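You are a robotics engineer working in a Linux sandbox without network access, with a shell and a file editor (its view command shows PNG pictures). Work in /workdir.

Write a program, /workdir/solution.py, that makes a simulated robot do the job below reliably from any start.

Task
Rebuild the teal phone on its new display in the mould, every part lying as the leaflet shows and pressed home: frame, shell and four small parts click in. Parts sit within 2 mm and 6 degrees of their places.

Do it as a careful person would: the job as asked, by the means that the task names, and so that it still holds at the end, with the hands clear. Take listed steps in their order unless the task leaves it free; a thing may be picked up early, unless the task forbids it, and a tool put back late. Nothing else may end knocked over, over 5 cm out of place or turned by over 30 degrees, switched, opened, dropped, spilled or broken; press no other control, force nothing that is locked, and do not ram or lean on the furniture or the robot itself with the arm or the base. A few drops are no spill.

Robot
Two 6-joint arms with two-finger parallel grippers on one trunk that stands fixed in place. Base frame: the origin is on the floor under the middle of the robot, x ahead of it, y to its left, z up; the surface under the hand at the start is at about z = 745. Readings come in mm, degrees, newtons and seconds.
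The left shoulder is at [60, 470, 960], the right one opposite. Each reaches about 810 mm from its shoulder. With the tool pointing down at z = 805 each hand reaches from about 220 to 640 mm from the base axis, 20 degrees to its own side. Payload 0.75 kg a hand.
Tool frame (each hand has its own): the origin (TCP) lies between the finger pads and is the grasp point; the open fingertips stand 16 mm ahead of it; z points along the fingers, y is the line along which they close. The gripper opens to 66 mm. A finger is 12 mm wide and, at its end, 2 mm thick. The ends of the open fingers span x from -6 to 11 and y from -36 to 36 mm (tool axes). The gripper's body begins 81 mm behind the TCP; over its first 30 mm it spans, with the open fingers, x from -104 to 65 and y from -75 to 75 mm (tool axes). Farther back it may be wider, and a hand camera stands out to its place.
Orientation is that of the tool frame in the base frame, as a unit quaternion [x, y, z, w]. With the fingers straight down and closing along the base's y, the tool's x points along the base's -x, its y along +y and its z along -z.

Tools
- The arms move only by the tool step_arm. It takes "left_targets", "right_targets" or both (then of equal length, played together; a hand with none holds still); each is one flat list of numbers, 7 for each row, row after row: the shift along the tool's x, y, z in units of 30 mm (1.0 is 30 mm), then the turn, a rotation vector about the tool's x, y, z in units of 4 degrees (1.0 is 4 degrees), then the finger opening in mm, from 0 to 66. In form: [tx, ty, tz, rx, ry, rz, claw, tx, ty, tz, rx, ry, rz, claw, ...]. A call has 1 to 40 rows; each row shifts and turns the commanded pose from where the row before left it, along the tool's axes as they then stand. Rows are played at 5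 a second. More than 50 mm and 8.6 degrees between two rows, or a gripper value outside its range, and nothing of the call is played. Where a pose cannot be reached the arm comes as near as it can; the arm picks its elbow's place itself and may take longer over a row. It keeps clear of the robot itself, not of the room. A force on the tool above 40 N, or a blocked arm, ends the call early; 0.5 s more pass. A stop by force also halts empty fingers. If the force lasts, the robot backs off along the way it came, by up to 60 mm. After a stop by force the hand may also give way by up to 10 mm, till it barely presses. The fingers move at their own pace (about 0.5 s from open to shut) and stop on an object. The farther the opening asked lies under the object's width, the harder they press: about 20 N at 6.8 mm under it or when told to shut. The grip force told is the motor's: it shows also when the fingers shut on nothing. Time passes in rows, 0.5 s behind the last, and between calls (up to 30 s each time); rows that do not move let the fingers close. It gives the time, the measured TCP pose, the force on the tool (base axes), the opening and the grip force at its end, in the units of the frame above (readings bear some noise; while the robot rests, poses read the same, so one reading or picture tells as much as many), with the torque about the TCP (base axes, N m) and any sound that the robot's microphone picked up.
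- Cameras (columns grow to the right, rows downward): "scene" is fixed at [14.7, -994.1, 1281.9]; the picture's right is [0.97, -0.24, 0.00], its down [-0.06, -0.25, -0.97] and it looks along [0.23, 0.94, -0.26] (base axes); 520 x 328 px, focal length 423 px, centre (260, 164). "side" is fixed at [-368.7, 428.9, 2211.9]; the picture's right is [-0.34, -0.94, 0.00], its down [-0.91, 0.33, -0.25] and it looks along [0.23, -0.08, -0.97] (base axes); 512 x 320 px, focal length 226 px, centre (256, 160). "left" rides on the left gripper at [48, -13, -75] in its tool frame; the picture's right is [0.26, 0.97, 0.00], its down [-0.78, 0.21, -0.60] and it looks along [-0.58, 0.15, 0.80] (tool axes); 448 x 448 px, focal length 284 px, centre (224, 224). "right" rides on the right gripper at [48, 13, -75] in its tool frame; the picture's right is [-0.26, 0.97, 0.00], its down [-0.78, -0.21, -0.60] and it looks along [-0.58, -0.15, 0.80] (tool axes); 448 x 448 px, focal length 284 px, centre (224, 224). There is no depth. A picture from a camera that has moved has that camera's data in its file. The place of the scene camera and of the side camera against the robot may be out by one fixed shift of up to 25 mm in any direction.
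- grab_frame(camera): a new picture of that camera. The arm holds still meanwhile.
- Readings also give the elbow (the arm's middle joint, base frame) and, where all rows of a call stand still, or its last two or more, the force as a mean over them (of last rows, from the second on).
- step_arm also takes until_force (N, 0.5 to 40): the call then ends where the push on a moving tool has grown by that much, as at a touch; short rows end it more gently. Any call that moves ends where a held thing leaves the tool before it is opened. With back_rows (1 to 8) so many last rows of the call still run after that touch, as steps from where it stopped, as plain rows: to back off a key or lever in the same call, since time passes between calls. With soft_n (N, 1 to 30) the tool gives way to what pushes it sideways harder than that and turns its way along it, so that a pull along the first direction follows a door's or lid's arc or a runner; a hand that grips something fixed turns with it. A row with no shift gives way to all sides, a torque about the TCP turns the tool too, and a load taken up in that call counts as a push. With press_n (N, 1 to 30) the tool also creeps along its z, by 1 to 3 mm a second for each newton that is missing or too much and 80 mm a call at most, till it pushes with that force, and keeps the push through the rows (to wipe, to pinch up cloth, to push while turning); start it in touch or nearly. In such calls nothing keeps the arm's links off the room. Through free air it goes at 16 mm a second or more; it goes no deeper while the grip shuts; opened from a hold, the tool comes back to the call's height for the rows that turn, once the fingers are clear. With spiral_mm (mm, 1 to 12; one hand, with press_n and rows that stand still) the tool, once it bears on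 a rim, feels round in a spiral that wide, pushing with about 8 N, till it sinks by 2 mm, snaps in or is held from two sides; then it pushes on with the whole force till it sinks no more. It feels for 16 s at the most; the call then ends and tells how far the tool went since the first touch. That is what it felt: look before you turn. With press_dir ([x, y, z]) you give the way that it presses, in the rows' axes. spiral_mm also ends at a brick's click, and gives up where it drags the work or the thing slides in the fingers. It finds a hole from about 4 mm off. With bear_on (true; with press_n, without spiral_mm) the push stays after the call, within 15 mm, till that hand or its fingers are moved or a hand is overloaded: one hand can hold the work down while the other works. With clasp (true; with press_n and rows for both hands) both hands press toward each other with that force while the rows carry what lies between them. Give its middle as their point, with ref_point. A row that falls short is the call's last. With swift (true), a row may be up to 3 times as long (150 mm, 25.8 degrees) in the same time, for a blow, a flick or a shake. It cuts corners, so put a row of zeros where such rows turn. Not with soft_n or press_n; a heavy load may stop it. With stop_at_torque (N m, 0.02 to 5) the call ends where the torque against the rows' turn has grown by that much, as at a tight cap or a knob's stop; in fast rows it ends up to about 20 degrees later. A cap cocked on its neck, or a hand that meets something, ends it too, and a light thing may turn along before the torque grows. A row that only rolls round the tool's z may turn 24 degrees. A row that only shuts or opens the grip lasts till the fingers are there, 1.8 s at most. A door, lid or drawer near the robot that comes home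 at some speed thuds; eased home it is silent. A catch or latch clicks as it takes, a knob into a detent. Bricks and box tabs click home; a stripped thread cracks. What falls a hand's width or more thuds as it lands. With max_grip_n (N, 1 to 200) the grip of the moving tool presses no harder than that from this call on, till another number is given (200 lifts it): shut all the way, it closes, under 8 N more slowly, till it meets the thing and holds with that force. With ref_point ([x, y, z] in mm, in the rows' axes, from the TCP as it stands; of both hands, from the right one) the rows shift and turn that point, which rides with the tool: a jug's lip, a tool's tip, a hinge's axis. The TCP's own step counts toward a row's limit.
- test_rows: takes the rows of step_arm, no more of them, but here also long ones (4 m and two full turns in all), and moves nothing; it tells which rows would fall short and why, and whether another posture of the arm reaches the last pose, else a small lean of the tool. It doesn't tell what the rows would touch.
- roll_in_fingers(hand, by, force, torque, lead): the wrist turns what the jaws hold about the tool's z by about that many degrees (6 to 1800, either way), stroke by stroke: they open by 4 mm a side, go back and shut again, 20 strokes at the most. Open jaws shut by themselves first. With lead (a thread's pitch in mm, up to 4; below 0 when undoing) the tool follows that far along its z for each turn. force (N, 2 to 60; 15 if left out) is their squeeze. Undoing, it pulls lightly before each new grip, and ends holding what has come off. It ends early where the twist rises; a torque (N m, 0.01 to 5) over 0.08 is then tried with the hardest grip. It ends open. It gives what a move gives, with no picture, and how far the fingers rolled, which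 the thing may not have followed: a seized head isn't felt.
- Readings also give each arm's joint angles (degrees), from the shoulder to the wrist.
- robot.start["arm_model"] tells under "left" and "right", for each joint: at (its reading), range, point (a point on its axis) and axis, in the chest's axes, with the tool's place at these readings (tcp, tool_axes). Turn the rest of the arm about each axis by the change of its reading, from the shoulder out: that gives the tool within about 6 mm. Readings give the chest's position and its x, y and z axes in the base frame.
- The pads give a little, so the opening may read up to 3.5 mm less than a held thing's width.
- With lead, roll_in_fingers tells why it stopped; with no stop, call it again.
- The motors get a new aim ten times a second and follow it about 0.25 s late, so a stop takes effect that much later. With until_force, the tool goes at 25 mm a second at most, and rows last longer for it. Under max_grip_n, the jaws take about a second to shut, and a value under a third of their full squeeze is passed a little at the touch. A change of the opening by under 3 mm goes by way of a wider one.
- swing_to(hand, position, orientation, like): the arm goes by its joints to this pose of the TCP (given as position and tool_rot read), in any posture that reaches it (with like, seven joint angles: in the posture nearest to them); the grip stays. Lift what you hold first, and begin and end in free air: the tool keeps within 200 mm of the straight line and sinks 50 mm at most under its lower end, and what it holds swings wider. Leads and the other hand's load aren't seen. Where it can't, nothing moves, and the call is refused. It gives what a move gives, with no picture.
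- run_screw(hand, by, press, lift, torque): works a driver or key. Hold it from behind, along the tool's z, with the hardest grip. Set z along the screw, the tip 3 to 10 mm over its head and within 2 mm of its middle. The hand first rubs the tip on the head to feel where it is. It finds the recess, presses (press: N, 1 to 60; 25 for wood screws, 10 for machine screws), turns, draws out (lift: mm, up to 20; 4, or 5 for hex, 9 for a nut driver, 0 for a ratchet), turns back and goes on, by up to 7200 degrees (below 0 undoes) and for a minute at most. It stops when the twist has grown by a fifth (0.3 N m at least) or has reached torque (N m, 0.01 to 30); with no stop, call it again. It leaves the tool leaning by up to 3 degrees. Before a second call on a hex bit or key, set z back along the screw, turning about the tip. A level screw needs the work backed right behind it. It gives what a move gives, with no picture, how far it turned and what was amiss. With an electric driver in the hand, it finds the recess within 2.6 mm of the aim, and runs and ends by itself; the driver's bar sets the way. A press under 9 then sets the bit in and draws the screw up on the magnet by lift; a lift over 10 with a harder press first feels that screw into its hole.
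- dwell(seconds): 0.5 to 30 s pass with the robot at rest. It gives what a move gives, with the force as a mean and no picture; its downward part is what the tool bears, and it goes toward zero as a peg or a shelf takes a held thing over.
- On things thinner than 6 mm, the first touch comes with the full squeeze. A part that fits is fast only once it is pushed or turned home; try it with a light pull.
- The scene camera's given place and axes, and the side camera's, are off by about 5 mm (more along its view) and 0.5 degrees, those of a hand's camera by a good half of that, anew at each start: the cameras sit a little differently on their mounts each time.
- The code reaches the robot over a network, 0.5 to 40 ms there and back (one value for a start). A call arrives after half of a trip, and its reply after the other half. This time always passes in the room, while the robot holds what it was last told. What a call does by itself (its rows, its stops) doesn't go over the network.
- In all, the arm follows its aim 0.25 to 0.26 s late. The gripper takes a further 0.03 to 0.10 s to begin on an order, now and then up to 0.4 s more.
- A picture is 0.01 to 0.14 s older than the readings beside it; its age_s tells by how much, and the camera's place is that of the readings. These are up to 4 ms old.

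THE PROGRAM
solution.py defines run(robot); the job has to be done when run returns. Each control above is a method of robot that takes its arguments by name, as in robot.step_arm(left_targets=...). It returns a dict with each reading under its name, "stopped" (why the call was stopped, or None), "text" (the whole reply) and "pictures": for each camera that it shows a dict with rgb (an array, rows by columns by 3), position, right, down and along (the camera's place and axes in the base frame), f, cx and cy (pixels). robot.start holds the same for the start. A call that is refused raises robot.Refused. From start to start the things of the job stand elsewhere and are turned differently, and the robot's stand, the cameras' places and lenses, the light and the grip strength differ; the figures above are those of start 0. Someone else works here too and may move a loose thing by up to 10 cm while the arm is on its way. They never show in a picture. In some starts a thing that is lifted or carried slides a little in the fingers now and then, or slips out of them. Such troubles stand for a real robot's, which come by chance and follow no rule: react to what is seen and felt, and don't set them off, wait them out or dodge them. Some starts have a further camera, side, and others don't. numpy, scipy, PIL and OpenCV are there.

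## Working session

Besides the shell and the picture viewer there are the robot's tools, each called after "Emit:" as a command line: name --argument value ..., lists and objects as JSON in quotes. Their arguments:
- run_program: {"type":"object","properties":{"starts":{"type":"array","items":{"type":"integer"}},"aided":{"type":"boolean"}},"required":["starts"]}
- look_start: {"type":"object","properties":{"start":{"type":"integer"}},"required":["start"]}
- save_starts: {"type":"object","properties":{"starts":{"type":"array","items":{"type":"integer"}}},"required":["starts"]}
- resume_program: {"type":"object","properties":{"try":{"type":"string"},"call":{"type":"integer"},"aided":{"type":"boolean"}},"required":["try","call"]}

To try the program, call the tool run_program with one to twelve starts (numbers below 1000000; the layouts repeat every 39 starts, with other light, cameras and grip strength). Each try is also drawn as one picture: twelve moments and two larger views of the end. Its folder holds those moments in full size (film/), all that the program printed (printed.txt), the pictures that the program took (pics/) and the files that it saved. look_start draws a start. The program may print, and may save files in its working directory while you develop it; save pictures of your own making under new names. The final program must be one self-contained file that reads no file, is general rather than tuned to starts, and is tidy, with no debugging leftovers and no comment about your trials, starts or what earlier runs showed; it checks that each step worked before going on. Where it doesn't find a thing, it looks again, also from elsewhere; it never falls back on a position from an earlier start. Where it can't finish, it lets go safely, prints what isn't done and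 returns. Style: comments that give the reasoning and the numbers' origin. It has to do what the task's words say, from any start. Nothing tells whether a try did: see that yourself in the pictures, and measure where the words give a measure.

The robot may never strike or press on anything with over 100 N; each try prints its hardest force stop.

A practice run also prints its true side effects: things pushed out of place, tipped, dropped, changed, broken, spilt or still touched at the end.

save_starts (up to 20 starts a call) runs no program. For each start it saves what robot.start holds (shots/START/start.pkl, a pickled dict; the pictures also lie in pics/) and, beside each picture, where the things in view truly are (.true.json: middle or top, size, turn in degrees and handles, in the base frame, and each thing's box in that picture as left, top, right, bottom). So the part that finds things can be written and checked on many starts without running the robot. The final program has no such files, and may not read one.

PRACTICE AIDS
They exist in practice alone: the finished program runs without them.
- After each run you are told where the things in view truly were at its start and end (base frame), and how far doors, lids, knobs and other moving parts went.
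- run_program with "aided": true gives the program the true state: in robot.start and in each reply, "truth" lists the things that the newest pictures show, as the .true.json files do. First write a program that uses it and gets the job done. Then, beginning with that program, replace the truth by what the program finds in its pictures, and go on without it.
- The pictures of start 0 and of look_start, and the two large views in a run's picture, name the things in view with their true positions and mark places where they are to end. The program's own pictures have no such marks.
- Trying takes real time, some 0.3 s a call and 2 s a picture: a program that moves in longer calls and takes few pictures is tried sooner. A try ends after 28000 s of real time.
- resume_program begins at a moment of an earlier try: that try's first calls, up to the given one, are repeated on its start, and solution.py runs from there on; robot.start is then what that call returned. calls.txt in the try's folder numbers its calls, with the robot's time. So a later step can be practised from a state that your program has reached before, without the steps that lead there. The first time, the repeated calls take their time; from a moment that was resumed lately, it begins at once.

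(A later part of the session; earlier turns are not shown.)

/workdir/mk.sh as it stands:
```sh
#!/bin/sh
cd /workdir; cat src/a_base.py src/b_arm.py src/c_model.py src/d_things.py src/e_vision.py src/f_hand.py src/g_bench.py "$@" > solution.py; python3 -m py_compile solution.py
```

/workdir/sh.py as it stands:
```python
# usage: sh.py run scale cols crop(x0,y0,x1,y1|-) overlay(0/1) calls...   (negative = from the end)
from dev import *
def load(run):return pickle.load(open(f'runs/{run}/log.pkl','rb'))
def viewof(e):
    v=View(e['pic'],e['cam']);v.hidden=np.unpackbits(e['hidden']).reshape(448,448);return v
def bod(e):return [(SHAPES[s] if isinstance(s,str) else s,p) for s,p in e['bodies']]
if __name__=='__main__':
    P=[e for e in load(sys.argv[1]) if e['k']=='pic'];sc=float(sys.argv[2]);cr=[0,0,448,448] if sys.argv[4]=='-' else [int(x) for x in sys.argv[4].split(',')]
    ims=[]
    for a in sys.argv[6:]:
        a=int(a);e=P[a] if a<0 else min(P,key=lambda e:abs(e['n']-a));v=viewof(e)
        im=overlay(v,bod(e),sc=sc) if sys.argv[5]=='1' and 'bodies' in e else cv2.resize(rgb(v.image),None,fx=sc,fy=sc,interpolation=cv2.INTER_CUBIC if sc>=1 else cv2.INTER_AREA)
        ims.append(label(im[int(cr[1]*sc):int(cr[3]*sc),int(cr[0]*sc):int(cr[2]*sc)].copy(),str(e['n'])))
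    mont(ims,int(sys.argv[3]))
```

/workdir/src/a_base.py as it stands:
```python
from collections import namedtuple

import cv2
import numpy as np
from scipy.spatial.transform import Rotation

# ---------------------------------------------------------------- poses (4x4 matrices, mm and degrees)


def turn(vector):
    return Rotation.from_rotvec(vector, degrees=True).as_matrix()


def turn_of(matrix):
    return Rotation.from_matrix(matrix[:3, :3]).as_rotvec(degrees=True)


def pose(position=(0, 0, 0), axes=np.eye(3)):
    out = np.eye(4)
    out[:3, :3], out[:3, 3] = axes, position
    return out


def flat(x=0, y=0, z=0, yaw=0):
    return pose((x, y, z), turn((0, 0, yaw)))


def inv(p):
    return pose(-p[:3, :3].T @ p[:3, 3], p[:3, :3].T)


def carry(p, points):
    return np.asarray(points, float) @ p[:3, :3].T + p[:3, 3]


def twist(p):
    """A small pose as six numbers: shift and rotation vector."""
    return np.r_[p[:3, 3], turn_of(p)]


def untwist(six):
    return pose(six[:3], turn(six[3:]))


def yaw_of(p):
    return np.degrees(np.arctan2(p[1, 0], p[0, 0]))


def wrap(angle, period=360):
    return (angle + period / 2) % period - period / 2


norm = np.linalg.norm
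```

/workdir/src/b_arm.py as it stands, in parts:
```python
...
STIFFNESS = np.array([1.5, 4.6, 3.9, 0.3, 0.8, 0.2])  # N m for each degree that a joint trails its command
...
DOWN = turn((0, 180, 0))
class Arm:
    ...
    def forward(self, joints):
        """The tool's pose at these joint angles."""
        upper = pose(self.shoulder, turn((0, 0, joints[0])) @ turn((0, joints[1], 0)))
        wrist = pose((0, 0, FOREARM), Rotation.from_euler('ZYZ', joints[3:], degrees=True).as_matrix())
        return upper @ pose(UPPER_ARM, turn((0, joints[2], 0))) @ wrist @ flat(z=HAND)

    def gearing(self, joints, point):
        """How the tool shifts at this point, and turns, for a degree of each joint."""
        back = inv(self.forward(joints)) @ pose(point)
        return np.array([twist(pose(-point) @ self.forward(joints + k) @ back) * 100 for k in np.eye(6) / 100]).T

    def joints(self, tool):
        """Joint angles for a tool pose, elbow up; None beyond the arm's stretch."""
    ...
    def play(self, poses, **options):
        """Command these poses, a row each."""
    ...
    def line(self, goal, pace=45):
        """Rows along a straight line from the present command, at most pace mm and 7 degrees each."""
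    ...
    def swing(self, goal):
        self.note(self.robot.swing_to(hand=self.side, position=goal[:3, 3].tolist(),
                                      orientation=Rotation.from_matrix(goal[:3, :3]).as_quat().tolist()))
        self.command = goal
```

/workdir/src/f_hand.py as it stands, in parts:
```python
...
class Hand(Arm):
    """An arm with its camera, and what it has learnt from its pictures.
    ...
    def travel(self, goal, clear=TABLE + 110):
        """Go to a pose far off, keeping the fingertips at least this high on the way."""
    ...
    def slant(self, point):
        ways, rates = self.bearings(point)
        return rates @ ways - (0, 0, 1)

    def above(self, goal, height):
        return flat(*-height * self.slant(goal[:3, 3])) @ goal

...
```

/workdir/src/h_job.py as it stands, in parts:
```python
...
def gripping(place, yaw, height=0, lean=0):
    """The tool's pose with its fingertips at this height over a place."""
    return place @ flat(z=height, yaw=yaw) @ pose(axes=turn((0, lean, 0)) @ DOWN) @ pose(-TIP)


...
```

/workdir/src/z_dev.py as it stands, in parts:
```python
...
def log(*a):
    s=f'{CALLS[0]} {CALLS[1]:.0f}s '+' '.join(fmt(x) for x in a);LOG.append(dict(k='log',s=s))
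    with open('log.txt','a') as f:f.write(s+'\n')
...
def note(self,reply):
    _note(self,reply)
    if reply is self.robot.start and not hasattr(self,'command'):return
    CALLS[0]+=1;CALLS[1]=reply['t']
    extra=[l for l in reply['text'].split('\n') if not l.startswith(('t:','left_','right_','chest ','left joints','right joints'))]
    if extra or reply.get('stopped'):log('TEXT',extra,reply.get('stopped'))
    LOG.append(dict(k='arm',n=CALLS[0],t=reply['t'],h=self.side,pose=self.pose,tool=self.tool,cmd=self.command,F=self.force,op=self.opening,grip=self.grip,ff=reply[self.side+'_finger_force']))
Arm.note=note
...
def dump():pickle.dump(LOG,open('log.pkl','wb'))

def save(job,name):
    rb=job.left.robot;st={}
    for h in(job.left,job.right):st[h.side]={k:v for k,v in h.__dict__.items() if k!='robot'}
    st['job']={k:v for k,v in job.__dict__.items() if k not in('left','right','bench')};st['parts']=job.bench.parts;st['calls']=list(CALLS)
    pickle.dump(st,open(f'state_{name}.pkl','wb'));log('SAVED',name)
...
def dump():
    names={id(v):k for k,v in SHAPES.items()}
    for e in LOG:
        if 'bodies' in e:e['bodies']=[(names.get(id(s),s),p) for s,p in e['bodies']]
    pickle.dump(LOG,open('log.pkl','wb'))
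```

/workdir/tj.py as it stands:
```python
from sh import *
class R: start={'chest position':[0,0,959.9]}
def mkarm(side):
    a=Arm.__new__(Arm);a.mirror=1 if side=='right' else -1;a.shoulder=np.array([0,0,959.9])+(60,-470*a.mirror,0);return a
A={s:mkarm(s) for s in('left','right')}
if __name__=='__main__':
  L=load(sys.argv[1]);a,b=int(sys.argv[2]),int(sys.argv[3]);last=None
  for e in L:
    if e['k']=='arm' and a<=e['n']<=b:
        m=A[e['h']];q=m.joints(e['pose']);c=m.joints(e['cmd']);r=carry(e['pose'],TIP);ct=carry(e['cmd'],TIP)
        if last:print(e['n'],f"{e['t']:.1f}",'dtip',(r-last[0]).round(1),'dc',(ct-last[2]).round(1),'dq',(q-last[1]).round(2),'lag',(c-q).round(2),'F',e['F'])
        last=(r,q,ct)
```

```bash
cd /workdir && sed -i "s/F=self.force,op=/F=self.force,M=np.array(reply[self.side+'_torque']),q=reply[self.side+'_joint angles'],op=/" src/z_dev.py && cat > x4.py <<'E'
def run(robot):
  try:
    h=Hand(robot,'right');l=Hand(robot,'left');rng=np.random.default_rng(1)
    l.swing(pose((350,400,950),DOWN))
    home=gripping(flat(285,-45,830,-90),180)
    h.swing(home)
    def dw():h.note(robot.dwell(seconds=.6))
    dw();log('A')
    for k in range(45):
        d=rng.normal(size=3);d*=rng.uniform(1.2,5)/norm(d);d-=0.15*(h.command[:3,3]-home[:3,3])
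        g=flat(*d)@h.command
        if k>=30:g=g@pose(axes=turn(rng.normal(size=3)*.5))
        h.play([g]);dw()
    log('B')
    for k in range(25):
        q=h.joints(home)+rng.normal(size=6)*.3;g=h.forward(q)
        try:
            h.note(robot.swing_to(hand='right',position=g[:3,3].tolist(),orientation=Rotation.from_matrix(g[:3,:3]).as_quat().tolist(),like=[q[0],q[1],0,*q[2:]]));h.command=g
        except robot.Refused as e:log('refused',e)
        dw()
    log(h.reply['text'],h.joints(h.pose))
  finally:dump()
E
./mk.sh src/h_job.py src/z_dev.py x4.py
```

```text
(no output)
```

Emit:
run_program --starts '[2]'

```text
start 2: the program ran to its end; ended at 132 s after 143 calls; force stops 0; side effects: none; picture: runs/018_start2/film.png
truly, at the start (base frame, mm): small display middle [404.0, 367.0, 759.0], turned -100.0 degrees; earpiece middle [425.0, -142.0, 760.0], turned -83.0 degrees; selfie camera middle [431.0, -187.0, 760.0], turned -83.0 degrees; vibration motor middle [420.0, -96.0, 760.0], turned -83.0 degrees; main board middle [554.0, -86.0, 759.0], turned -83.0 degrees; charging board middle [560.0, -141.0, 760.0], turned -83.0 degrees; headphone jack middle [437.0, -239.0, 760.0], turned -83.0 degrees; slim battery middle [569.0, -215.0, 760.0], turned -83.0 degrees; mid frame middle [493.0, 351.0, 760.0], turned -100.0 degrees; main camera middle [475.0, -89.0, 760.0], turned -83.0 degrees; shield lid middle [482.0, -141.0, 759.0], turned -83.0 degrees; loudspeaker middle [488.0, -194.0, 760.0], turned -83.0 degrees; teal phone shell middle [581.0, 334.0, 762.0], turned -100.0 degrees; module rest middle [507.0, -164.0, 751.0], turned -83.0 degrees; display mould middle [510.0, 105.0, 758.0], turned -90.0 degrees; panel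 rest middle [493.0, 351.0, 751.0], turned -100.0 degrees
truly, at the end (base frame, mm): small display middle [404.0, 367.0, 759.0], turned -100.0 degrees; main board middle [554.0, -86.0, 759.0], turned -83.0 degrees; charging board middle [560.0, -141.0, 760.0], turned -83.0 degrees; slim battery middle [569.0, -215.0, 760.0], turned -83.0 degrees; mid frame middle [493.0, 351.0, 760.0], turned -100.0 degrees; shield lid middle [482.0, -141.0, 759.0], turned -83.0 degrees; loudspeaker middle [488.0, -194.0, 760.0], turned -83.0 degrees; teal phone shell middle [581.0, 334.0, 762.0], turned -100.0 degrees; panel rest middle [493.0, 351.0, 751.0], turned -100.0 degrees; module rest middle [507.0, -164.0, 751.0], turned -83.0 degrees; display mould middle [510.0, 105.0, 758.0], turned -90.0 degrees
```

```bash
cd /workdir && tail -22 runs/018_start2/log.txt | cut -c1-300; cat > an6.py <<'E'
from tj import *
L=load(sys.argv[1]);E=[e for e in L if e['k']=='arm' and e['h']=='right'];m=A['right']
def tau(e):
    q=m.joints(e['pose']);G=m.gearing(q,e['pose'][:3,3])
    return (G[:3].T@e['F']/1000+G[3:].T@e['M']*np.pi/180)*180/np.pi
rows=[]
for a,e in zip(E[0::2],E[1::2]):
    q=m.joints(e['pose']);c=m.joints(e['cmd']);t=tau(e)
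    rows.append(np.r_[e['n'],e['t'],c-q,t,c,q])
R=np.array(rows);np.save('r18.npy',R)
for r in R:print(int(r[0]),f'{r[1]:.1f}','lag',r[2:8].round(2),'tau',r[8:14].round(2),'res',(r[2:8]+r[8:14]/STIFFNESS).round(2))
E
python3 an6.py 018_start2
```

```text
93 86s B
143 132s t: 132.3
left_position: [347.6, 400.4, 946.2]
left_tool_rot: [0.001, 1.0, 0.002, -0.007]
left_contact_force: [-1.0, 0.1, 0.0]
left_mean force: [-1.34, 0.14, -0.05]
left_torque: [-0.03, -0.06, -0.01]
left_opening: 66.2
left_finger_force: 0.0
left_joint angles: [13.6, -6.8, 0.0, 120.2, 0.0, 67.5, 13.5]
left_elbow: [87.1, 464.7, 1266.5]
right_position: [283.0, -45.3, 836.5]
right_tool_rot: [0.709, -0.705, 0.004, 0.012]
right_contact_force: [-4.0, -6.1, 1.0]
right_mean force: [-3.36, -6.41, 0.9]
right_torque: [0.12, -0.04, -0.06]
right_opening: 65.9
right_finger_force: 0.1
right_joint angles: [62.3, 34.4, 0.0, 83.0, 0.0, 64.1, -28.1]
right_elbow: [159.9, -276.7, 1173.1]
chest position: [0.1, 0.1, 960.0]
chest axes: [[1.0, 0.0, 0.0], [0.0, 1.0, 0.0], [0.0, 0.0, 1.0]] [62.3 34.3 83.1 -0.04 64.0 -28.0]
3 4.4 lag [ 0.12 -0.59  0.29  0.02 -0.42 -0.05] tau [-0.07 -1.63 -1.39 -0.03 -0.25  0.01] res [ 0.07 -0.94 -0.07 -0.1  -0.74  0.01]
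5 6.2 lag [ 0.16 -0.43 -0.51  0.11 -0.28 -0.05] tau [ 0.03  0.96  2.44 -0.06  1.36 -0.05] res [ 0.18 -0.22  0.11 -0.09  1.42 -0.29]
7 8.0 lag [-0.01 -0.59 -0.38  0.07 -0.36 -0.04] tau [0.35 0.09 1.03 0.21 0.81 0.02] res [ 0.23 -0.57 -0.12  0.76  0.65  0.05]
9 9.8 lag [-0.14 -0.34 -0.88  0.11 -0.01 -0.18] tau [ 0.21  0.38  1.94  0.12  1.29 -0.02] res [ 0.   -0.25 -0.39  0.52  1.6  -0.29]
11 11.7 lag [ 0.14 -0.79  0.07  0.06 -0.26  0.11] tau [ 0.07 -0.92 -1.24  0.06 -0.46 -0.02] res [ 0.19 -0.99 -0.25  0.27 -0.84  0.  ]
13 13.5 lag [ 0.06 -0.78  0.15  0.1  -0.24  0.01] tau [ 0.01 -0.99 -1.01  0.07 -0.26  0.01] res [ 0.06 -1.   -0.11  0.33 -0.56  0.06]
15 15.3 lag [ 0.04 -1.52 -0.06  0.04  0.13  0.02] tau [-0.26 -0.06 -1.36 -0.08 -1.09 -0.01] res [-0.14 -1.53 -0.41 -0.23 -1.23 -0.03]
17 17.1 lag [ 0.13 -1.91 -0.24  0.01 -0.12  0.13] tau [ 0.02  0.26 -2.14  0.05 -1.65  0.03] res [ 0.14 -1.86 -0.79  0.17 -2.19  0.27]
19 18.9 lag [ 0.09 -1.99 -0.6   0.06  0.05  0.06] tau [-0.23  1.52  0.35 -0.06 -0.48  0.01] res [-0.06 -1.66 -0.51 -0.14 -0.54  0.11]
21 20.7 lag [ 0.12 -1.75 -0.6   0.09 -0.08  0.08] tau [ 0.06  1.62  0.99  0.11 -0.03  0.04] res [ 0.16 -1.39 -0.34  0.47 -0.13  0.27]
23 22.6 lag [ 0.01 -1.92  0.08  0.05 -0.33 -0.01] tau [-0.3  -0.04 -2.54 -0.04 -1.8   0.03] res [-0.19 -1.93 -0.57 -0.07 -2.59  0.13]
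25 24.4 lag [ 0.17 -2.02  0.28  0.04 -0.43  0.15] tau [-0.37  0.2  -2.42 -0.07 -1.75  0.01] res [-0.08 -1.98 -0.34 -0.2  -2.62  0.19]
27 26.2 lag [ 0.09 -1.85 -0.04  0.15 -0.32  0.02] tau [-0.11  0.77 -0.08 -0.01 -0.38  0.02] res [ 0.02 -1.68 -0.06  0.11 -0.79  0.12]
29 28.0 lag [ 0.01 -1.3  -0.28  0.07 -0.12 -0.02] tau [ 0.02  1.05  1.35 -0.07  0.47 -0.08] res [ 0.02 -1.07  0.06 -0.15  0.46 -0.42]
31 29.8 lag [-0.24 -1.51 -0.41  0.15  0.07 -0.47] tau [-0.04  0.32 -0.36  0.02 -0.49 -0.01] res [-0.26 -1.44 -0.5   0.21 -0.54 -0.52]
33 31.6 lag [-0.35 -1.15 -0.41  0.16 -0.28 -0.42] tau [-0.04  0.5   0.83 -0.    0.42  0.02] res [-0.37 -1.04 -0.2   0.14  0.24 -0.31]
35 33.5 lag [-0.2  -0.49 -0.46  0.07 -0.39 -0.39] tau [0.13 0.41 2.19 0.1  1.54 0.04] res [-0.12 -0.4   0.1   0.39  1.53 -0.2 ]
37 35.3 lag [-0.16 -1.16  0.15  0.04 -0.44 -0.34] tau [ 0.24 -0.52 -1.61  0.13 -0.87  0.04] res [-0.01 -1.27 -0.26  0.47 -1.53 -0.15]
39 37.1 lag [ 0.15 -1.5   0.22  0.04 -0.17  0.13] tau [-0.18  0.04 -1.09 -0.06 -0.86  0.01] res [ 0.03 -1.49 -0.06 -0.16 -1.24  0.18]
41 38.9 lag [ 0.09 -1.23 -0.32  0.14  0.07  0.02] tau [-0.24  0.29  0.03 -0.09 -0.17 -0.01] res [-0.08 -1.17 -0.31 -0.16 -0.14 -0.03]
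43 40.7 lag [-0.07 -1.76  0.25  0.11 -0.44 -0.12] tau [ 0.04 -0.22 -2.1   0.01 -1.36 -0.01] res [-0.04 -1.81 -0.29  0.14 -2.14 -0.17]
45 42.5 lag [-0.25 -1.   -0.22  0.11 -0.37 -0.3 ] tau [0.48 0.23 0.7  0.19 0.51 0.02] res [ 0.07 -0.95 -0.04  0.76  0.27 -0.2 ]
47 44.4 lag [-0.33 -0.54 -0.42  0.14 -0.16 -0.47] tau [0.07 0.25 1.96 0.04 1.3  0.01] res [-0.29 -0.48  0.08  0.26  1.47 -0.42]
49 46.2 lag [-0.29 -0.63 -0.27  0.14 -0.22 -0.35] tau [ 0.19  0.25  1.99  0.03  1.29 -0.01] res [-0.17 -0.58  0.24  0.24  1.39 -0.4 ]
51 48.0 lag [-0.25 -0.85 -0.2   0.14 -0.07 -0.47] tau [0.41 0.08 0.77 0.21 0.46 0.06] res [ 0.03 -0.83 -0.    0.84  0.5  -0.17]
53 49.8 lag [-0.19 -0.63  0.14  0.1  -0.39 -0.4 ] tau [-0.32 -0.75 -0.24 -0.12  0.21 -0.01] res [-0.4  -0.79  0.08 -0.31 -0.12 -0.45]
55 51.6 lag [ 0.04 -0.32 -0.57  0.22 -0.01 -0.06] tau [-0.04  0.54  1.98 -0.03  1.14 -0.01] res [ 0.01 -0.2  -0.06  0.12  1.42 -0.11]
57 53.5 lag [-0.29 -0.4  -0.43  0.14 -0.28 -0.35] tau [0.2  0.64 2.38 0.1  1.42 0.02] res [-0.15 -0.26  0.18  0.46  1.49 -0.25]
59 55.3 lag [-0.4  -0.5  -0.29  0.14 -0.33 -0.62] tau [0.01 0.79 2.44 0.03 1.42 0.01] res [-0.39 -0.33  0.34  0.24  1.44 -0.57]
61 57.1 lag [-0.18 -0.35 -0.58  0.14 -0.2  -0.4 ] tau [0.   0.43 1.76 0.02 1.03 0.01] res [-0.18 -0.25 -0.12  0.2   1.09 -0.35]
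63 58.9 lag [ 0.11 -0.27 -0.37  0.1  -0.23 -0.1 ] tau [-0.11 -0.61 -0.28 -0.01  0.13 -0.  ] res [ 0.04 -0.4  -0.44  0.07 -0.07 -0.1 ]
65 60.7 lag [ 0.16 -1.05 -0.38 -0.1  -0.1  -0.1 ] tau [-0.01  0.51 -0.97  0.05 -0.79 -0.  ] res [ 0.15 -0.94 -0.63  0.07 -1.09 -0.12]
67 62.6 lag [-0.1  -1.51 -0.28 -0.25 -0.4  -0.15] tau [ 0.46 -0.09 -2.29  0.24 -1.55  0.04] res [ 0.2  -1.53 -0.87  0.55 -2.33  0.03]
69 64.4 lag [-0.08 -1.58 -0.46  0.01 -0.04 -0.33] tau [ 0.24  0.27 -2.23  0.03 -1.61 -0.01] res [ 0.08 -1.52 -1.03  0.1  -2.05 -0.39]
71 66.2 lag [-0.18 -1.33 -1.05  0.27  0.2  -0.35] tau [ 0.33  1.71  1.12  0.06  0.05 -0.02] res [ 0.04 -0.96 -0.77  0.48  0.25 -0.44]
73 68.0 lag [-0.04 -1.81 -0.58  0.11  0.08 -0.31] tau [ 0.4   1.29 -0.64  0.04 -0.97 -0.07] res [ 0.23 -1.53 -0.74  0.25 -1.13 -0.66]
75 69.8 lag [-0.2  -1.65 -0.91  0.1   0.12 -0.11] tau [-0.16  1.71  0.37  0.02 -0.5   0.02] res [-0.3  -1.28 -0.82  0.15 -0.51 -0.01]
77 71.7 lag [-0.13 -1.83 -0.63  0.05 -0.18 -0.31] tau [-0.17  0.79 -0.83  0.   -0.85  0.03] res [-0.24 -1.65 -0.84  0.07 -1.24 -0.18]
79 73.5 lag [ 0.04 -1.79 -0.28  0.17 -0.07  0.2 ] tau [-0.26  0.44 -2.08 -0.17 -1.57 -0.01] res [-0.14 -1.7  -0.81 -0.4  -2.04  0.14]
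81 75.3 lag [ 0.12 -1.92 -0.2  -0.14 -0.07 -0.02] tau [-0.17  0.51 -1.97 -0.12 -1.49 -0.01] res [ 0.01 -1.81 -0.7  -0.55 -1.93 -0.09]
83 77.1 lag [-0.14 -1.51 -0.43  0.35 -0.37 -0.29] tau [ 0.15  0.99  0.54 -0.02  0.07 -0.04] res [-0.04 -1.3  -0.29  0.29 -0.27 -0.51]
85 78.9 lag [ 0.08 -1.69 -0.44 -0.12  0.17  0.39] tau [ 0.45  0.75 -1.27  0.04 -1.06 -0.06] res [ 0.38 -1.52 -0.77  0.02 -1.16  0.07]
87 80.9 lag [ 0.09 -1.52  0.   -0.22 -0.37  0.17] tau [ 0.17 -0.05 -1.2   0.12 -0.74 -0.01] res [ 0.21 -1.53 -0.31  0.16 -1.29  0.14]
89 82.7 lag [ 0.13 -1.28 -0.22  0.33 -0.4   0.15] tau [-0.29 -0.17 -1.71 -0.16 -1.04 -0.02] res [-0.07 -1.32 -0.65 -0.22 -1.7   0.03]
91 84.6 lag [ 0.12 -1.46 -0.66  0.26  0.04 -0.03] tau [-0.52 -0.06 -2.39 -0.23 -1.57 -0.04] res [-0.22 -1.48 -1.27 -0.51 -1.92 -0.24]
93 86.4 lag [ 0.06 -1.44 -0.39  0.23 -0.05 -0.09] tau [-0.15 -0.4  -2.35 -0.16 -1.4  -0.03] res [-0.04 -1.53 -1.   -0.31 -1.79 -0.26]
95 88.4 lag [-0.02 -0.34 -0.75 -0.37  0.17  0.42] tau [-0.24  0.72  2.2  -0.04  1.24  0.02] res [-0.18 -0.18 -0.19 -0.5   1.71  0.52]
97 90.2 lag [ 0.09 -0.3  -0.8   0.17  0.2  -0.15] tau [-0.37  0.56  2.38 -0.05  1.41  0.04] res [-0.16 -0.17 -0.19  0.    1.96  0.05]
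99 92.0 lag [ 0.13 -0.47 -0.47  0.07  0.09  0.1 ] tau [-0.29 -0.94 -0.56 -0.04  0.09  0.01] res [-0.06 -0.67 -0.62 -0.05  0.2   0.15]
101 93.9 lag [ 0.   -0.43 -0.33 -0.3  -0.17 -0.02] tau [ 0.36 -1.01 -0.17  0.23  0.31  0.05] res [ 0.24 -0.65 -0.38  0.46  0.21  0.22]
103 95.7 lag [ 0.06 -1.1  -0.15  0.3  -0.36 -0.1 ] tau [ 0.13  0.02 -0.74  0.01 -0.46 -0.01] res [ 0.14 -1.1  -0.34  0.32 -0.93 -0.15]
105 97.5 lag [-0.16 -1.16 -0.28  0.28  0.02 -0.5 ] tau [-0.16 -0.08 -0.67 -0.16 -0.45 -0.01] res [-0.27 -1.18 -0.45 -0.24 -0.55 -0.55]
107 99.3 lag [ 0.1  -1.45 -0.5   0.1   0.2   0.04] tau [ 0.08  0.4  -1.25  0.04 -0.96  0.02] res [ 0.15 -1.36 -0.82  0.25 -1.    0.14]
109 101.2 lag [-0.03 -0.68 -0.45  0.    0.21 -0.19] tau [-0.14 -0.06  0.56  0.01  0.32  0.05] res [-0.13 -0.69 -0.3   0.05  0.61  0.06]
111 103.0 lag [ 0.14 -1.16 -0.41 -0.    0.01 -0.07] tau [ 0.13  0.1  -0.03  0.08 -0.11  0.02] res [ 0.23 -1.14 -0.42  0.25 -0.13  0.03]
113 104.8 lag [-0.02 -0.69 -0.32 -0.05 -0.17  0.15] tau [-0.35  0.47  1.62 -0.09  0.93  0.01] res [-0.26 -0.59  0.1  -0.33  0.99  0.19]
115 106.7 lag [-0.08 -0.89 -0.4  -0.07  0.14  0.02] tau [ 0.21 -0.7  -1.56  0.12 -0.8  -0.  ] res [ 0.06 -1.04 -0.8   0.33 -0.86  0.01]
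117 108.5 lag [ 0.08 -0.95  0.09  0.32 -0.3   0.07] tau [-0.02 -0.41 -0.39 -0.09 -0.12 -0.04] res [ 0.07 -1.04 -0.01  0.01 -0.45 -0.12]
119 110.3 lag [-0.02 -0.48 -0.25  0.1  -0.4   0.16] tau [ 0.19 -0.2   0.82 -0.    0.78 -0.02] res [ 0.11 -0.52 -0.04  0.09  0.57  0.07]
121 112.2 lag [-0.15 -0.94 -0.31  0.22 -0.18  0.09] tau [ 0.12 -0.04  0.19 -0.03  0.17 -0.04] res [-0.07 -0.95 -0.26  0.14  0.03 -0.11]
123 114.0 lag [ 0.13 -1.07 -0.14  0.   -0.07 -0.02] tau [-0.05 -0.41 -1.58  0.04 -0.9   0.01] res [ 0.1  -1.16 -0.54  0.14 -1.19  0.02]
125 115.8 lag [-0.1  -1.38 -0.54 -0.3   0.17  0.14] tau [ 0.2   0.45 -0.05  0.11 -0.34 -0.  ] res [ 0.03 -1.29 -0.55  0.08 -0.25  0.14]
127 117.6 lag [-0.24 -1.22 -0.58  0.21 -0.42 -0.12] tau [0.12 0.91 0.89 0.12 0.37 0.06] res [-0.16 -1.02 -0.35  0.62  0.05  0.17]
129 119.5 lag [-0.01 -1.11 -0.21  0.05  0.21  0.48] tau [-0.06  0.07 -0.8  -0.09 -0.73 -0.04] res [-0.05 -1.1  -0.41 -0.26 -0.7   0.28]
131 121.3 lag [-0.27 -0.75 -0.52  0.11  0.27 -0.54] tau [-0.3   0.58  0.72 -0.05  0.22  0.05] res [-0.47 -0.63 -0.34 -0.05  0.55 -0.29]
133 123.1 lag [ 0.15 -1.25 -0.31 -0.15 -0.36  0.02] tau [-0.13  0.54  0.44  0.02  0.14  0.02] res [ 0.06 -1.14 -0.2  -0.08 -0.19  0.11]
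135 125.0 lag [-0.   -0.88 -0.7   0.1   0.11 -0.31] tau [ 0.25 -0.26 -0.02  0.14  0.15  0.05] res [ 0.16 -0.94 -0.71  0.56  0.3  -0.06]
137 126.8 lag [-0.05 -0.64 -0.42  0.    0.2   0.01] tau [ 0.24 -0.52 -0.13  0.02  0.07 -0.03] res [ 0.1  -0.75 -0.45  0.06  0.29 -0.14]
139 128.6 lag [ 0.12 -0.71 -0.7  -0.05  0.61 -0.31] tau [-0.46  0.23  0.49 -0.11  0.16  0.05] res [-0.18 -0.66 -0.58 -0.41  0.81 -0.07]
141 130.4 lag [ 0.04 -0.92 -0.1   0.04 -0.24 -0.05] tau [-0.34 -0.53 -0.69 -0.05 -0.3   0.01] res [-0.18 -1.04 -0.28 -0.14 -0.62 -0.01]
143 132.3 lag [ 0.2  -0.35 -0.74 -0.12  0.18 -0.12] tau [0.28 0.29 2.06 0.17 1.33 0.06] res [ 0.39 -0.29 -0.21  0.45  1.84  0.18]
```

```bash
cd /workdir && cat > x4.py <<'E'
def run(robot):
  try:
    H=[Hand(robot,'right'),Hand(robot,'left')]
    for h in H:h.swing(pose((350,-400*h.mirror,950),DOWN))
    for h in H:
      home=gripping(flat(285,-45,830,-90),180 if h.side=='right' else 0)
      for v in range(4):
        h.travel(h.above(home,45),0);h.play(h.line(h.above(home,15),6))
        s=h.slant(home[:3,3]);log('V',h.side,v)
        for k in range(16):
            e=flat(*.5*s)@h.command
            rows=[[flat(z=2.3)@e,e],[e@flat(yaw=1.5),e],[e@flat(yaw=1.5),e@flat(yaw=-1.5),e],[e@flat(yaw=1.4*(-1)**k)]][v]
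            h.play(rows)
        log('END')
      h.travel(pose((350,-400*h.mirror,950),DOWN))
  finally:dump()
E
./mk.sh src/h_job.py src/z_dev.py x4.py
cat > an7.py <<'E'
from tj import *
L=load(sys.argv[1]);on=0
for e in L:
    if e['k']=='log' and ' V ' in e['s']:on=1;T=[prev];print(e['s'])
    elif e['k']=='log' and 'END' in e['s']:
        on=0;m=A[T[0]['h']];P=np.array([t['pose'][:3,3] for t in T]);C=np.array([t['cmd'][:3,3] for t in T]);D=(P-P[0])-(C-C[0])
        for k in range(3):print('xyz'[k],D[1:,k].round(1))
        lag=np.array([m.joints(t['cmd'])-m.joints(t['pose']) for t in T]);print('lag sd',lag[3:].std(0),'mean',lag[3:].mean(0))
    elif e['k']=='arm':
        prev=e
        if on:T.append(e)
E
```

```text
(no output)
```

Emit:
run_program --starts '[2]'

```text
start 2: the program ran to its end; ended at 158 s after 148 calls; force stops 0; side effects: none; picture: runs/019_start2/film.png
truly, at the start (base frame, mm): small display middle [404.0, 367.0, 759.0], turned -100.0 degrees; earpiece middle [425.0, -142.0, 760.0], turned -83.0 degrees; selfie camera middle [431.0, -187.0, 760.0], turned -83.0 degrees; vibration motor middle [420.0, -96.0, 760.0], turned -83.0 degrees; main board middle [554.0, -86.0, 759.0], turned -83.0 degrees; charging board middle [560.0, -141.0, 760.0], turned -83.0 degrees; headphone jack middle [437.0, -239.0, 760.0], turned -83.0 degrees; slim battery middle [569.0, -215.0, 760.0], turned -83.0 degrees; mid frame middle [493.0, 351.0, 760.0], turned -100.0 degrees; main camera middle [475.0, -89.0, 760.0], turned -83.0 degrees; shield lid middle [482.0, -141.0, 759.0], turned -83.0 degrees; loudspeaker middle [488.0, -194.0, 760.0], turned -83.0 degrees; teal phone shell middle [581.0, 334.0, 762.0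], turned -100.0 degrees; module rest middle [507.0, -164.0, 751.0], turned -83.0 degrees; display mould middle [510.0, 105.0, 758.0], turned -90.0 degrees; panel rest middle [493.0, 351.0, 751.0], turned -100.0 degrees
truly, at the end (base frame, mm): small display middle [404.0, 367.0, 759.0], turned -100.0 degrees; main board middle [554.0, -86.0, 759.0], turned -83.0 degrees; charging board middle [560.0, -141.0, 760.0], turned -83.0 degrees; slim battery middle [569.0, -215.0, 760.0], turned -83.0 degrees; mid frame middle [493.0, 351.0, 760.0], turned -100.0 degrees; teal phone shell middle [581.0, 334.0, 762.0], turned -100.0 degrees; panel rest middle [493.0, 351.0, 751.0], turned -100.0 degrees; module rest middle [507.0, -164.0, 751.0], turned -83.0 degrees; display mould middle [510.0, 105.0, 758.0], turned -90.0 degrees; red phone middle [650.0, -675.0, 785.0], turned -90.0 degrees
```

```bash
cd /workdir && python3 an7.py 019_start2
```

```text
4 9s V right 0
x [-0.5 -0.4 -0.3 -0.1 -0.5 -0.4 -0.2 -0.   0.   0.2  0.6  0.3  0.2  0.2 -0.2  0. ]
y [-1.  -0.8 -0.9 -0.6 -1.7 -1.7 -1.6 -1.4 -1.7 -1.6 -0.8 -1.9 -1.5 -1.6 -2.3 -2.1]
z [-1.5 -1.1 -2.1 -2.1 -3.5 -3.2 -2.8 -2.4 -2.  -1.6 -1.2 -2.  -1.7 -1.8 -3.  -2.7]
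lag sd [0.05 0.03 0.14 0.07 0.13 0.07] mean [ 0.04 -0.3  -0.47  0.12  0.12 -0.09]
22 26s V right 1
x [-0.  -1.4 -1.2 -2.  -1.5 -1.5 -2.2 -1.9 -2.2 -2.2 -2.1 -2.4 -1.9 -1.7 -1.8 -2.1]
y [-0.   0.2 -0.4 -0.3 -0.7 -1.2 -1.3 -1.1 -2.1 -2.2 -2.3 -1.8 -1.2 -0.8 -1.4 -1.8]
z [ 0.1 -0.9 -1.1 -1.8 -1.4 -2.7 -2.6 -2.2 -3.  -2.9 -2.5 -2.2 -1.8 -1.5 -1.6 -2.6]
lag sd [0.02 0.05 0.17 0.06 0.1  0.2 ] mean [-0.03 -0.41 -0.82 -0.01  0.41 -0.37]
40 44s V right 2
x [-0.1 -0.5 -0.8 -0.9 -0.8 -1.6 -1.9 -1.7 -1.8 -1.3 -1.5 -1.1 -1.8 -1.2 -1.6 -1.5]
y [-0.6 -0.1 -0.4 -0.4 -0.4 -1.6 -1.3 -1.2 -0.8  0.1 -0.2  0.4  0.   0.8 -0.5 -0.5]
z [-2.1 -1.7 -2.  -1.6 -1.2 -2.2 -1.8 -1.3 -0.8 -0.5 -0.9 -0.5  0.   0.1 -1.4 -1. ]
lag sd [0.04 0.04 0.13 0.06 0.13 0.2 ] mean [-0.1  -0.42 -0.9   0.03  0.41 -0.1 ]
58 65s V right 3
x [ 0.2  0.   0.1 -0.2 -0.1 -0.6 -0.5 -0.4 -0.3 -0.8 -0.7 -0.8 -0.5 -1.1 -1.  -1.3]
y [ 0.3 -0.4 -0.3 -1.4 -1.4 -1.  -0.7 -0.4 -0.3  0.2 -0.3 -0.2 -0.3 -0.3 -0.6 -1.4]
z [ 0.3 -1.2 -0.8 -2.1 -1.8 -1.  -0.8 -0.9 -0.7  0.   0.4  0.3  0.7  0.   0.4 -1.3]
lag sd [0.07 0.04 0.15 0.12 0.18 0.33] mean [-0.11 -0.41 -0.78  0.04  0.37 -0.37]
77 85s V left 0
x [-0.6 -0.9 -0.8 -0.9 -0.5 -0.9 -0.9 -0.5 -0.7 -0.7 -0.6 -0.2 -0.1 -0.4 -0.2 -0.6]
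y [0.5 0.7 0.7 0.6 0.3 0.6 0.9 0.6 1.  1.1 1.1 0.5 0.5 1.3 1.3 2.2]
z [-1.4 -1.5 -1.1 -0.8 -1.4 -1.6 -2.1 -3.  -2.9 -2.4 -2.  -2.  -1.7 -2.9 -2.6 -4.5]
lag sd [0.04 0.07 0.13 0.06 0.11 0.04] mean [-0.   -0.73 -0.04 -0.06 -0.26  0.17]
95 103s V left 1
x [-0.4 -1.  -1.  -0.7 -0.8 -1.1 -1.1 -1.3 -1.4 -1.  -1.6 -1.3 -1.  -0.9 -1.5 -1.7]
y [ 0.5  0.9  0.6  0.3  0.7  0.8  0.5  0.1 -0.4  0.1 -0.1 -0.3 -0.2 -0.2  0.2  0. ]
z [ 0.5 -0.5  0.1  0.7 -0.7 -0.2  0.3  0.9  0.6  1.  -0.4 -0.5  1.3  1.1 -0.6 -0.1]
lag sd [0.03 0.06 0.19 0.09 0.2  0.12] mean [-0.05 -1.65  0.37 -0.01 -0.3  -0.2 ]
113 122s V left 2
x [-1.2 -1.1 -0.8 -1.3 -1.2 -0.9 -1.  -0.8 -0.5 -1.7 -1.  -0.9 -0.7 -0.4 -0.4 -0.4]
y [ 1.9  1.7  0.6 -0.8  0.3 -0.6 -0.6 -0.8 -1.   0.1  0.1 -0.6 -0.8 -0.7 -1.1 -0.8]
z [-3.7 -3.1 -1.   0.  -1.9  2.6  1.5  2.7  1.4 -0.2  0.4  2.4  2.4  2.8  1.8  1.6]
lag sd [0.03 0.06 0.29 0.07 0.26 0.12] mean [-0.03 -2.12  0.98 -0.1  -0.61  0.28]
131 143s V left 3
x [-1.2 -1.  -1.4 -1.6 -1.7 -2.  -2.4 -2.4 -1.4 -1.4 -1.3 -1.5 -2.2 -2.1 -1.7 -2.1]
y [ 2.4  2.3  2.2  2.6  1.5  0.9  0.8  1.  -0.   0.  -0.   0.8  1.6  1.6  1.8  1.5]
z [-5.  -6.7 -6.3 -5.5 -2.9 -2.5 -2.2 -1.7 -2.9 -2.4 -2.  -3.  -5.9 -6.1 -6.2 -5.7]
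lag sd [0.05 0.06 0.33 0.09 0.26 0.26] mean [-0.06 -1.99  1.34 -0.03 -0.73 -0.05]
```

```bash
cd /workdir && python3 tj.py 019_start2 39 74 | cut -c1-170; python3 tj.py 019_start2 130 147 | cut -c1-170
```

```text
40 44.0 dtip [ -6.3  -5.4 -26. ] dc [-11.5  -8.3 -38.2] dq [ 0.39 -0.08  5.48 -0.12 -6.2   0.93] lag [-0.   -0.47 -0.57  0.1   0.17 -0.21] F [0.7 2.5 1.6]
41 45.1 dtip [-0.3 -0.7 -2.6] dc [-0.2 -0.1 -0.5] dq [-0.05  0.06  0.44  0.12 -0.53 -0.26] lag [ 0.06 -0.51 -0.94 -0.02  0.61  0.07] F [2.3 3.  1.8]
42 46.2 dtip [-0.5  0.4 -0.1] dc [-0.2 -0.1 -0.5] dq [ 0.07  0.03 -0.03  0.    0.    0.23] lag [-0.   -0.53 -0.82 -0.02  0.52 -0.16] F [0.2 0.3 0.7]
43 47.3 dtip [-0.5 -0.4 -0.8] dc [-0.2 -0.1 -0.5] dq [ 0.08 -0.02  0.2  -0.12 -0.15 -0.2 ] lag [-0.06 -0.5  -0.94  0.1   0.57  0.05] F [-1.2 -2.7  0.2]
44 48.4 dtip [-0.2  0.  -0.1] dc [-0.2 -0.1 -0.5] dq [ 0.02 -0.01  0.04  0.   -0.03  0.5 ] lag [-0.07 -0.48 -0.89  0.1   0.5  -0.44] F [1.2 3.5 0.9]
45 49.6 dtip [-0.1 -0.1 -0.1] dc [-0.2 -0.1 -0.5] dq [ 0.01 -0.02  0.05 -0.   -0.03 -0.16] lag [-0.07 -0.45 -0.86  0.1   0.44 -0.27] F [1.5 2.3 0.1]
46 50.7 dtip [-0.9 -1.3 -1.5] dc [-0.2 -0.1 -0.5] dq [-0.05 -0.04  0.39  0.19 -0.16 -0.45] lag [-0.   -0.4  -1.17 -0.09  0.51  0.2 ] F [0.8 1.6 0.3]
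47 51.8 dtip [-0.5  0.2 -0.1] dc [-0.2 -0.1 -0.5] dq [ 0.11  0.02 -0.01 -0.12  0.03  0.16] lag [-0.1  -0.4  -1.07  0.03  0.39  0.05] F [-0.3 -0.8  0.2]
48 52.9 dtip [-0.  0.  0.] dc [-0.2 -0.1 -0.5] dq [-0.    0.   -0.    0.    0.    0.32] lag [-0.09 -0.39 -0.99  0.03  0.3  -0.26] F [-0.6 -1.9 -0.2]
49 54.0 dtip [-0.2  0.3  0. ] dc [-0.2 -0.1 -0.5] dq [ 0.04  0.03 -0.06  0.    0.02  0.04] lag [-0.11 -0.41 -0.86  0.02  0.18 -0.29] F [ 0.1 -0.1  1.5]
50 55.1 dtip [ 0.3  0.9 -0.2] dc [-0.2 -0.1 -0.5] dq [-0.    0.01  0.02  0.04 -0.28 -0.35] lag [-0.1  -0.41 -0.8  -0.02  0.37  0.07] F [0.9 2.2 1.4]
51 56.2 dtip [-0.3 -0.3 -0.9] dc [-0.2 -0.1 -0.5] dq [ 0.01  0.    0.18  0.   -0.19  0.34] lag [-0.1  -0.4  -0.9  -0.02  0.46 -0.25] F [-0.6 -1.9  1. ]
52 57.4 dtip [ 0.2  0.5 -0.1] dc [-0.2 -0.1 -0.5] dq [ 0.07  0.06 -0.08 -0.16 -0.05  0.05] lag [-0.16 -0.44 -0.74  0.14  0.42 -0.29] F [ 0.4 -1.2  1.6]
53 58.5 dtip [-0.9 -0.5  0. ] dc [-0.2 -0.1 -0.5] dq [-0.01 -0.04  0.07  0.19  0.15 -0.49] lag [-0.14 -0.39 -0.73 -0.06  0.17  0.21] F [0.5 0.9 1.2]
54 59.6 dtip [ 0.5  0.8 -0.4] dc [-0.2 -0.1 -0.5] dq [ 0.03 -0.02  0.12 -0.11 -0.43  0.4 ] lag [-0.15 -0.35 -0.76  0.05  0.5  -0.18] F [-0.2  0.9  0.8]
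55 60.7 dtip [-0.6 -1.4 -2. ] dc [-0.2 -0.1 -0.5] dq [-0.04  0.04  0.36  0.07 -0.18 -0.24] lag [-0.1  -0.38 -1.04 -0.02  0.58  0.07] F [2.2 2.8 1.3]
56 61.8 dtip [-0.  -0.1 -0.1] dc [-0.2 -0.1 -0.5] dq [ 0.03  0.08 -0.12 -0.08  0.19  0.14] lag [-0.11 -0.45 -0.84  0.06  0.3  -0.06] F [0.1 0.8 0.8]
57 62.9 dtip [11.4  6.5 33.8] dc [14.6  9.6 46. ] dq [-0.83 -0.23 -6.58  0.01  7.29 -0.76] lag [-0.27 -1.28 -1.79  0.12  0.64 -0.23] F [-0.1  2.  -2.4]
58 64.8 dtip [ -8.   -3.9 -24.7] dc [-12.   -8.2 -38. ] dq [ 0.63  0.09  4.91 -0.05 -5.59  0.66] lag [-0.1  -0.52 -0.46  0.1   0.11 -0.14] F [2.3 3.2 0.9]
59 65.5 dtip [-0.1  0.2 -0.2] dc [-0.2 -0.1 -0.5] dq [-0.02 -0.04  0.12  0.09 -0.22  1.4 ] lag [-0.07 -0.46 -0.49  0.01  0.23 -0.13] F [0.4 2.6 0.7]
60 66.3 dtip [-0.2 -0.8 -2. ] dc [-0.1 -0.1 -0.5] dq [ 0.03  0.03  0.36 -0.12 -0.36 -0.56] lag [-0.09 -0.49 -0.77  0.13  0.5  -0.96] F [1.8 2.7 0.6]
61 67.0 dtip [-0.1  0.  -0.1] dc [-0.2 -0.1 -0.5] dq [-0.04 -0.02  0.06  0.12 -0.07  0.32] lag [-0.04 -0.45 -0.75  0.01  0.48  0.14] F [2.7 3.6 1.7]
62 67.7 dtip [-0.4 -1.1 -1.8] dc [-0.1 -0.1 -0.5] dq [-0.03  0.01  0.36  0.03 -0.26 -0.61] lag [ 0.   -0.45 -1.03 -0.02  0.64 -0.64] F [1.6 4.1 1.1]
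63 68.4 dtip [-0.2 -0.1 -0.2] dc [-0.2 -0.1 -0.5] dq [ 0.   -0.01  0.06  0.01 -0.05  0.97] lag [ 0.01 -0.43 -1.   -0.03  0.6  -0.2 ] F [2.3 3.1 0.8]
64 69.1 dtip [-0.5  0.3  0.3] dc [-0.1 -0.1 -0.5] dq [ 0.08 -0.03 -0.01 -0.01  0.04 -1.13] lag [-0.06 -0.39 -0.91 -0.02  0.46 -0.46] F [ 1.2  0.2 -0.1]
65 69.8 dtip [-0.1  0.2 -0.3] dc [-0.2 -0.1 -0.5] dq [ 0.06  0.07 -0.06 -0.11  0.03  1.16] lag [-0.11 -0.45 -0.76  0.09  0.34 -0.21] F [1.9 3.3 1.3]
66 70.5 dtip [-0.1  0.2 -0.6] dc [-0.1 -0.1 -0.5] dq [-0.01 -0.02  0.16  0.08 -0.28 -0.69] lag [-0.09 -0.42 -0.83  0.01  0.53 -0.91] F [2.1 2.9 1.6]
67 71.2 dtip [-0.  -0.  -0.3] dc [-0.2 -0.1 -0.5] dq [ 0.04  0.05 -0.02 -0.12  0.01  0.58] lag [-0.12 -0.45 -0.73  0.13  0.42 -0.08] F [1.8 2.8 1. ]
68 72.0 dtip [-0.7  0.4  0.2] dc [-0.1 -0.1 -0.5] dq [-0.05 -0.01 -0.03  0.39  0.04 -1.19] lag [-0.06 -0.43 -0.62 -0.26  0.29 -0.28] F [ 0.1  0.2 -0.4]
69 72.7 dtip [-0.  -0.5 -0.1] dc [-0.2 -0.1 -0.5] dq [ 0.06 -0.03  0.07 -0.23  0.02  1.29] lag [-0.11 -0.39 -0.62 -0.03  0.17 -0.15] F [-0.1  0.4  0.6]
70 73.4 dtip [-0.2  0.  -0.6] dc [-0.1 -0.1 -0.5] dq [ 0.05 -0.04  0.2  -0.04 -0.27 -0.74] lag [-0.15 -0.33 -0.74  0.01  0.35 -0.8 ] F [1.5 2.7 1.2]
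71 74.1 dtip [ 0.1 -0.2 -0.1] dc [-0.2 -0.1 -0.5] dq [ 0.07  0.03 -0.03 -0.24  0.07  0.65] lag [-0.2  -0.35 -0.63  0.25  0.18 -0.04] F [ 0.5 -0.1  0.5]
72 74.8 dtip [-0.7 -0.1 -1.2] dc [-0.1 -0.1 -0.5] dq [-0.03  0.05  0.16  0.27 -0.17 -0.96] lag [-0.15 -0.39 -0.71 -0.02  0.26 -0.47] F [1.6 2.3 1.9]
73 75.5 dtip [-0.1 -0.5 -0.1] dc [-0.2 -0.1 -0.5] dq [ 0.06  0.05 -0.07 -0.19  0.2   1.12] lag [-0.2  -0.42 -0.56  0.17 -0.03 -0.17] F [ 0.   0.4 -0.3]
74 76.3 dtip [-0.3 -0.9 -2.2] dc [-0.1 -0.1 -0.5] dq [ 0.01 -0.05  0.56 -0.05 -0.62 -0.62] lag [-0.2  -0.35 -1.04  0.21  0.49 -0.94] F [0.9 4.1 1.1]
131 142.8 dtip [ -3.1   1.8 -31.4] dc [ -7.4   4.  -45.6] dq [-0.19  0.05  5.92 -0.05 -5.87 -0.52] lag [-0.19 -1.91  1.96  0.01 -1.03 -0.03] F [ 2.1 -5.3  1.8]
132 143.5 dtip [-1.3  2.5 -5.5] dc [-0.   0.  -0.5] dq [ 0.01  0.03  1.   -0.08 -0.46  1.15] lag [-0.21 -1.95  1.07  0.09 -0.67  0.2 ] F [ 4.5 -8.2  0.4]
133 144.2 dtip [-0.  -0.  -2.2] dc [-0.2  0.  -0.5] dq [-0.01 -0.01  0.44  0.03 -0.54 -0.99] lag [-0.21 -1.95  0.74  0.07 -0.24 -0.22] F [ 5.  -9.3  1.1]
134 144.9 dtip [-0.4 -0.1 -0.1] dc [-0.   0.  -0.5] dq [-0.06 -0.03  0.08  0.02 -0.05  1.24] lag [-0.16 -1.93  0.77  0.05 -0.29 -0.07] F [ 0.7 -1.7 -0.5]
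135 145.6 dtip [-0.3  0.6  0.3] dc [-0.2  0.  -0.5] dq [-0.1   0.06 -0.16  0.26  0.34 -1.27] lag [-0.07 -1.99  1.05 -0.21 -0.73 -0.21] F [ 1.8 -3.7  0.4]
136 146.3 dtip [-0.3 -1.2  2.1] dc [-0.   0.  -0.5] dq [ 0.02 -0.08 -0.25 -0.27  0.1   0.79] lag [-0.11 -1.92  1.41  0.06 -0.94  0.39] F [-4.7 11.  -0.2]
137 147.2 dtip [-0.3 -0.5 -0.1] dc [-0.2  0.  -0.5] dq [-0.16 -0.05  0.11  0.29 -0.19 -0.77] lag [ 0.04 -1.88  1.41 -0.23 -0.85 -0.25] F [ 1.8 -5.5  0.5]
138 147.9 dtip [-0.5 -0.1 -0.2] dc [-0.   0.  -0.5] dq [ 0.04  0.    0.03 -0.25 -0.01  0.88] lag [-0.01 -1.88  1.48  0.02 -0.94  0.26] F [-3.7  7.1 -0.6]
139 148.6 dtip [-0.2  0.3  0. ] dc [-0.2  0.  -0.5] dq [-0.02  0.07 -0.12  0.06  0.21 -0.84] lag [ 0.   -1.96  1.72 -0.04 -1.25 -0.32] F [-3.1  7.7 -0.9]
140 149.3 dtip [ 0.9 -1.1 -1.7] dc [-0.   0.  -0.5] dq [ 0.02  0.08  0.17  0.03 -0.61  0.83] lag [-0.03 -2.04  1.65 -0.06 -0.74  0.24] F [ 2.5 -6.4  1. ]
141 150.0 dtip [-0.2  0.1  0. ] dc [-0.2  0.  -0.5] dq [-0.   -0.04  0.08 -0.01 -0.04 -1.05] lag [-0.04 -2.    1.68 -0.05 -0.8  -0.11] F [-1.2  1.2  0.4]
142 150.7 dtip [ 0.1  0.  -0.1] dc [-0.   0.  -0.5] dq [-0.    0.01  0.01  0.01 -0.01  1.05] lag [-0.05 -2.02  1.78 -0.06 -0.89  0.23] F [-0.5  0.2  0.2]
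143 151.4 dtip [-0.5  1.  -1.5] dc [-0.2  0.  -0.5] dq [-0.01  0.05  0.2   0.02  0.01 -0.82] lag [-0.05 -2.07  1.69 -0.08 -1.   -0.36] F [ 2.9 -6.5  0.9]
144 152.2 dtip [-0.8  0.8 -3.4] dc [-0.   0.  -0.5] dq [ 0.01 -0.07  0.8  -0.14 -0.66  1.  ] lag [-0.07 -2.    0.99  0.06 -0.44  0.03] F [ 3.9 -9.1  0. ]
145 152.9 dtip [-0.1  0.1 -0.7] dc [-0.2  0.  -0.5] dq [ 0.01  0.01  0.12 -0.01 -0.13 -0.96] lag [-0.09 -2.02  0.98  0.07 -0.41 -0.42] F [ 4.1 -7.9  0.2]
146 153.6 dtip [ 0.3  0.2 -0.6] dc [-0.   0.  -0.5] dq [-0.01  0.05  0.03  0.12 -0.03  0.78] lag [-0.08 -2.07  1.06 -0.05 -0.48  0.19] F [ 4.5 -8.2  0.6]
147 154.3 dtip [-0.6 -0.2 -0. ] dc [-0.2  0.  -0.5] dq [-0.01 -0.05  0.1  -0.12 -0.09 -0.96] lag [-0.08 -2.02  1.07  0.07 -0.49 -0.25] F [-2.5  4.  -0.6]
```

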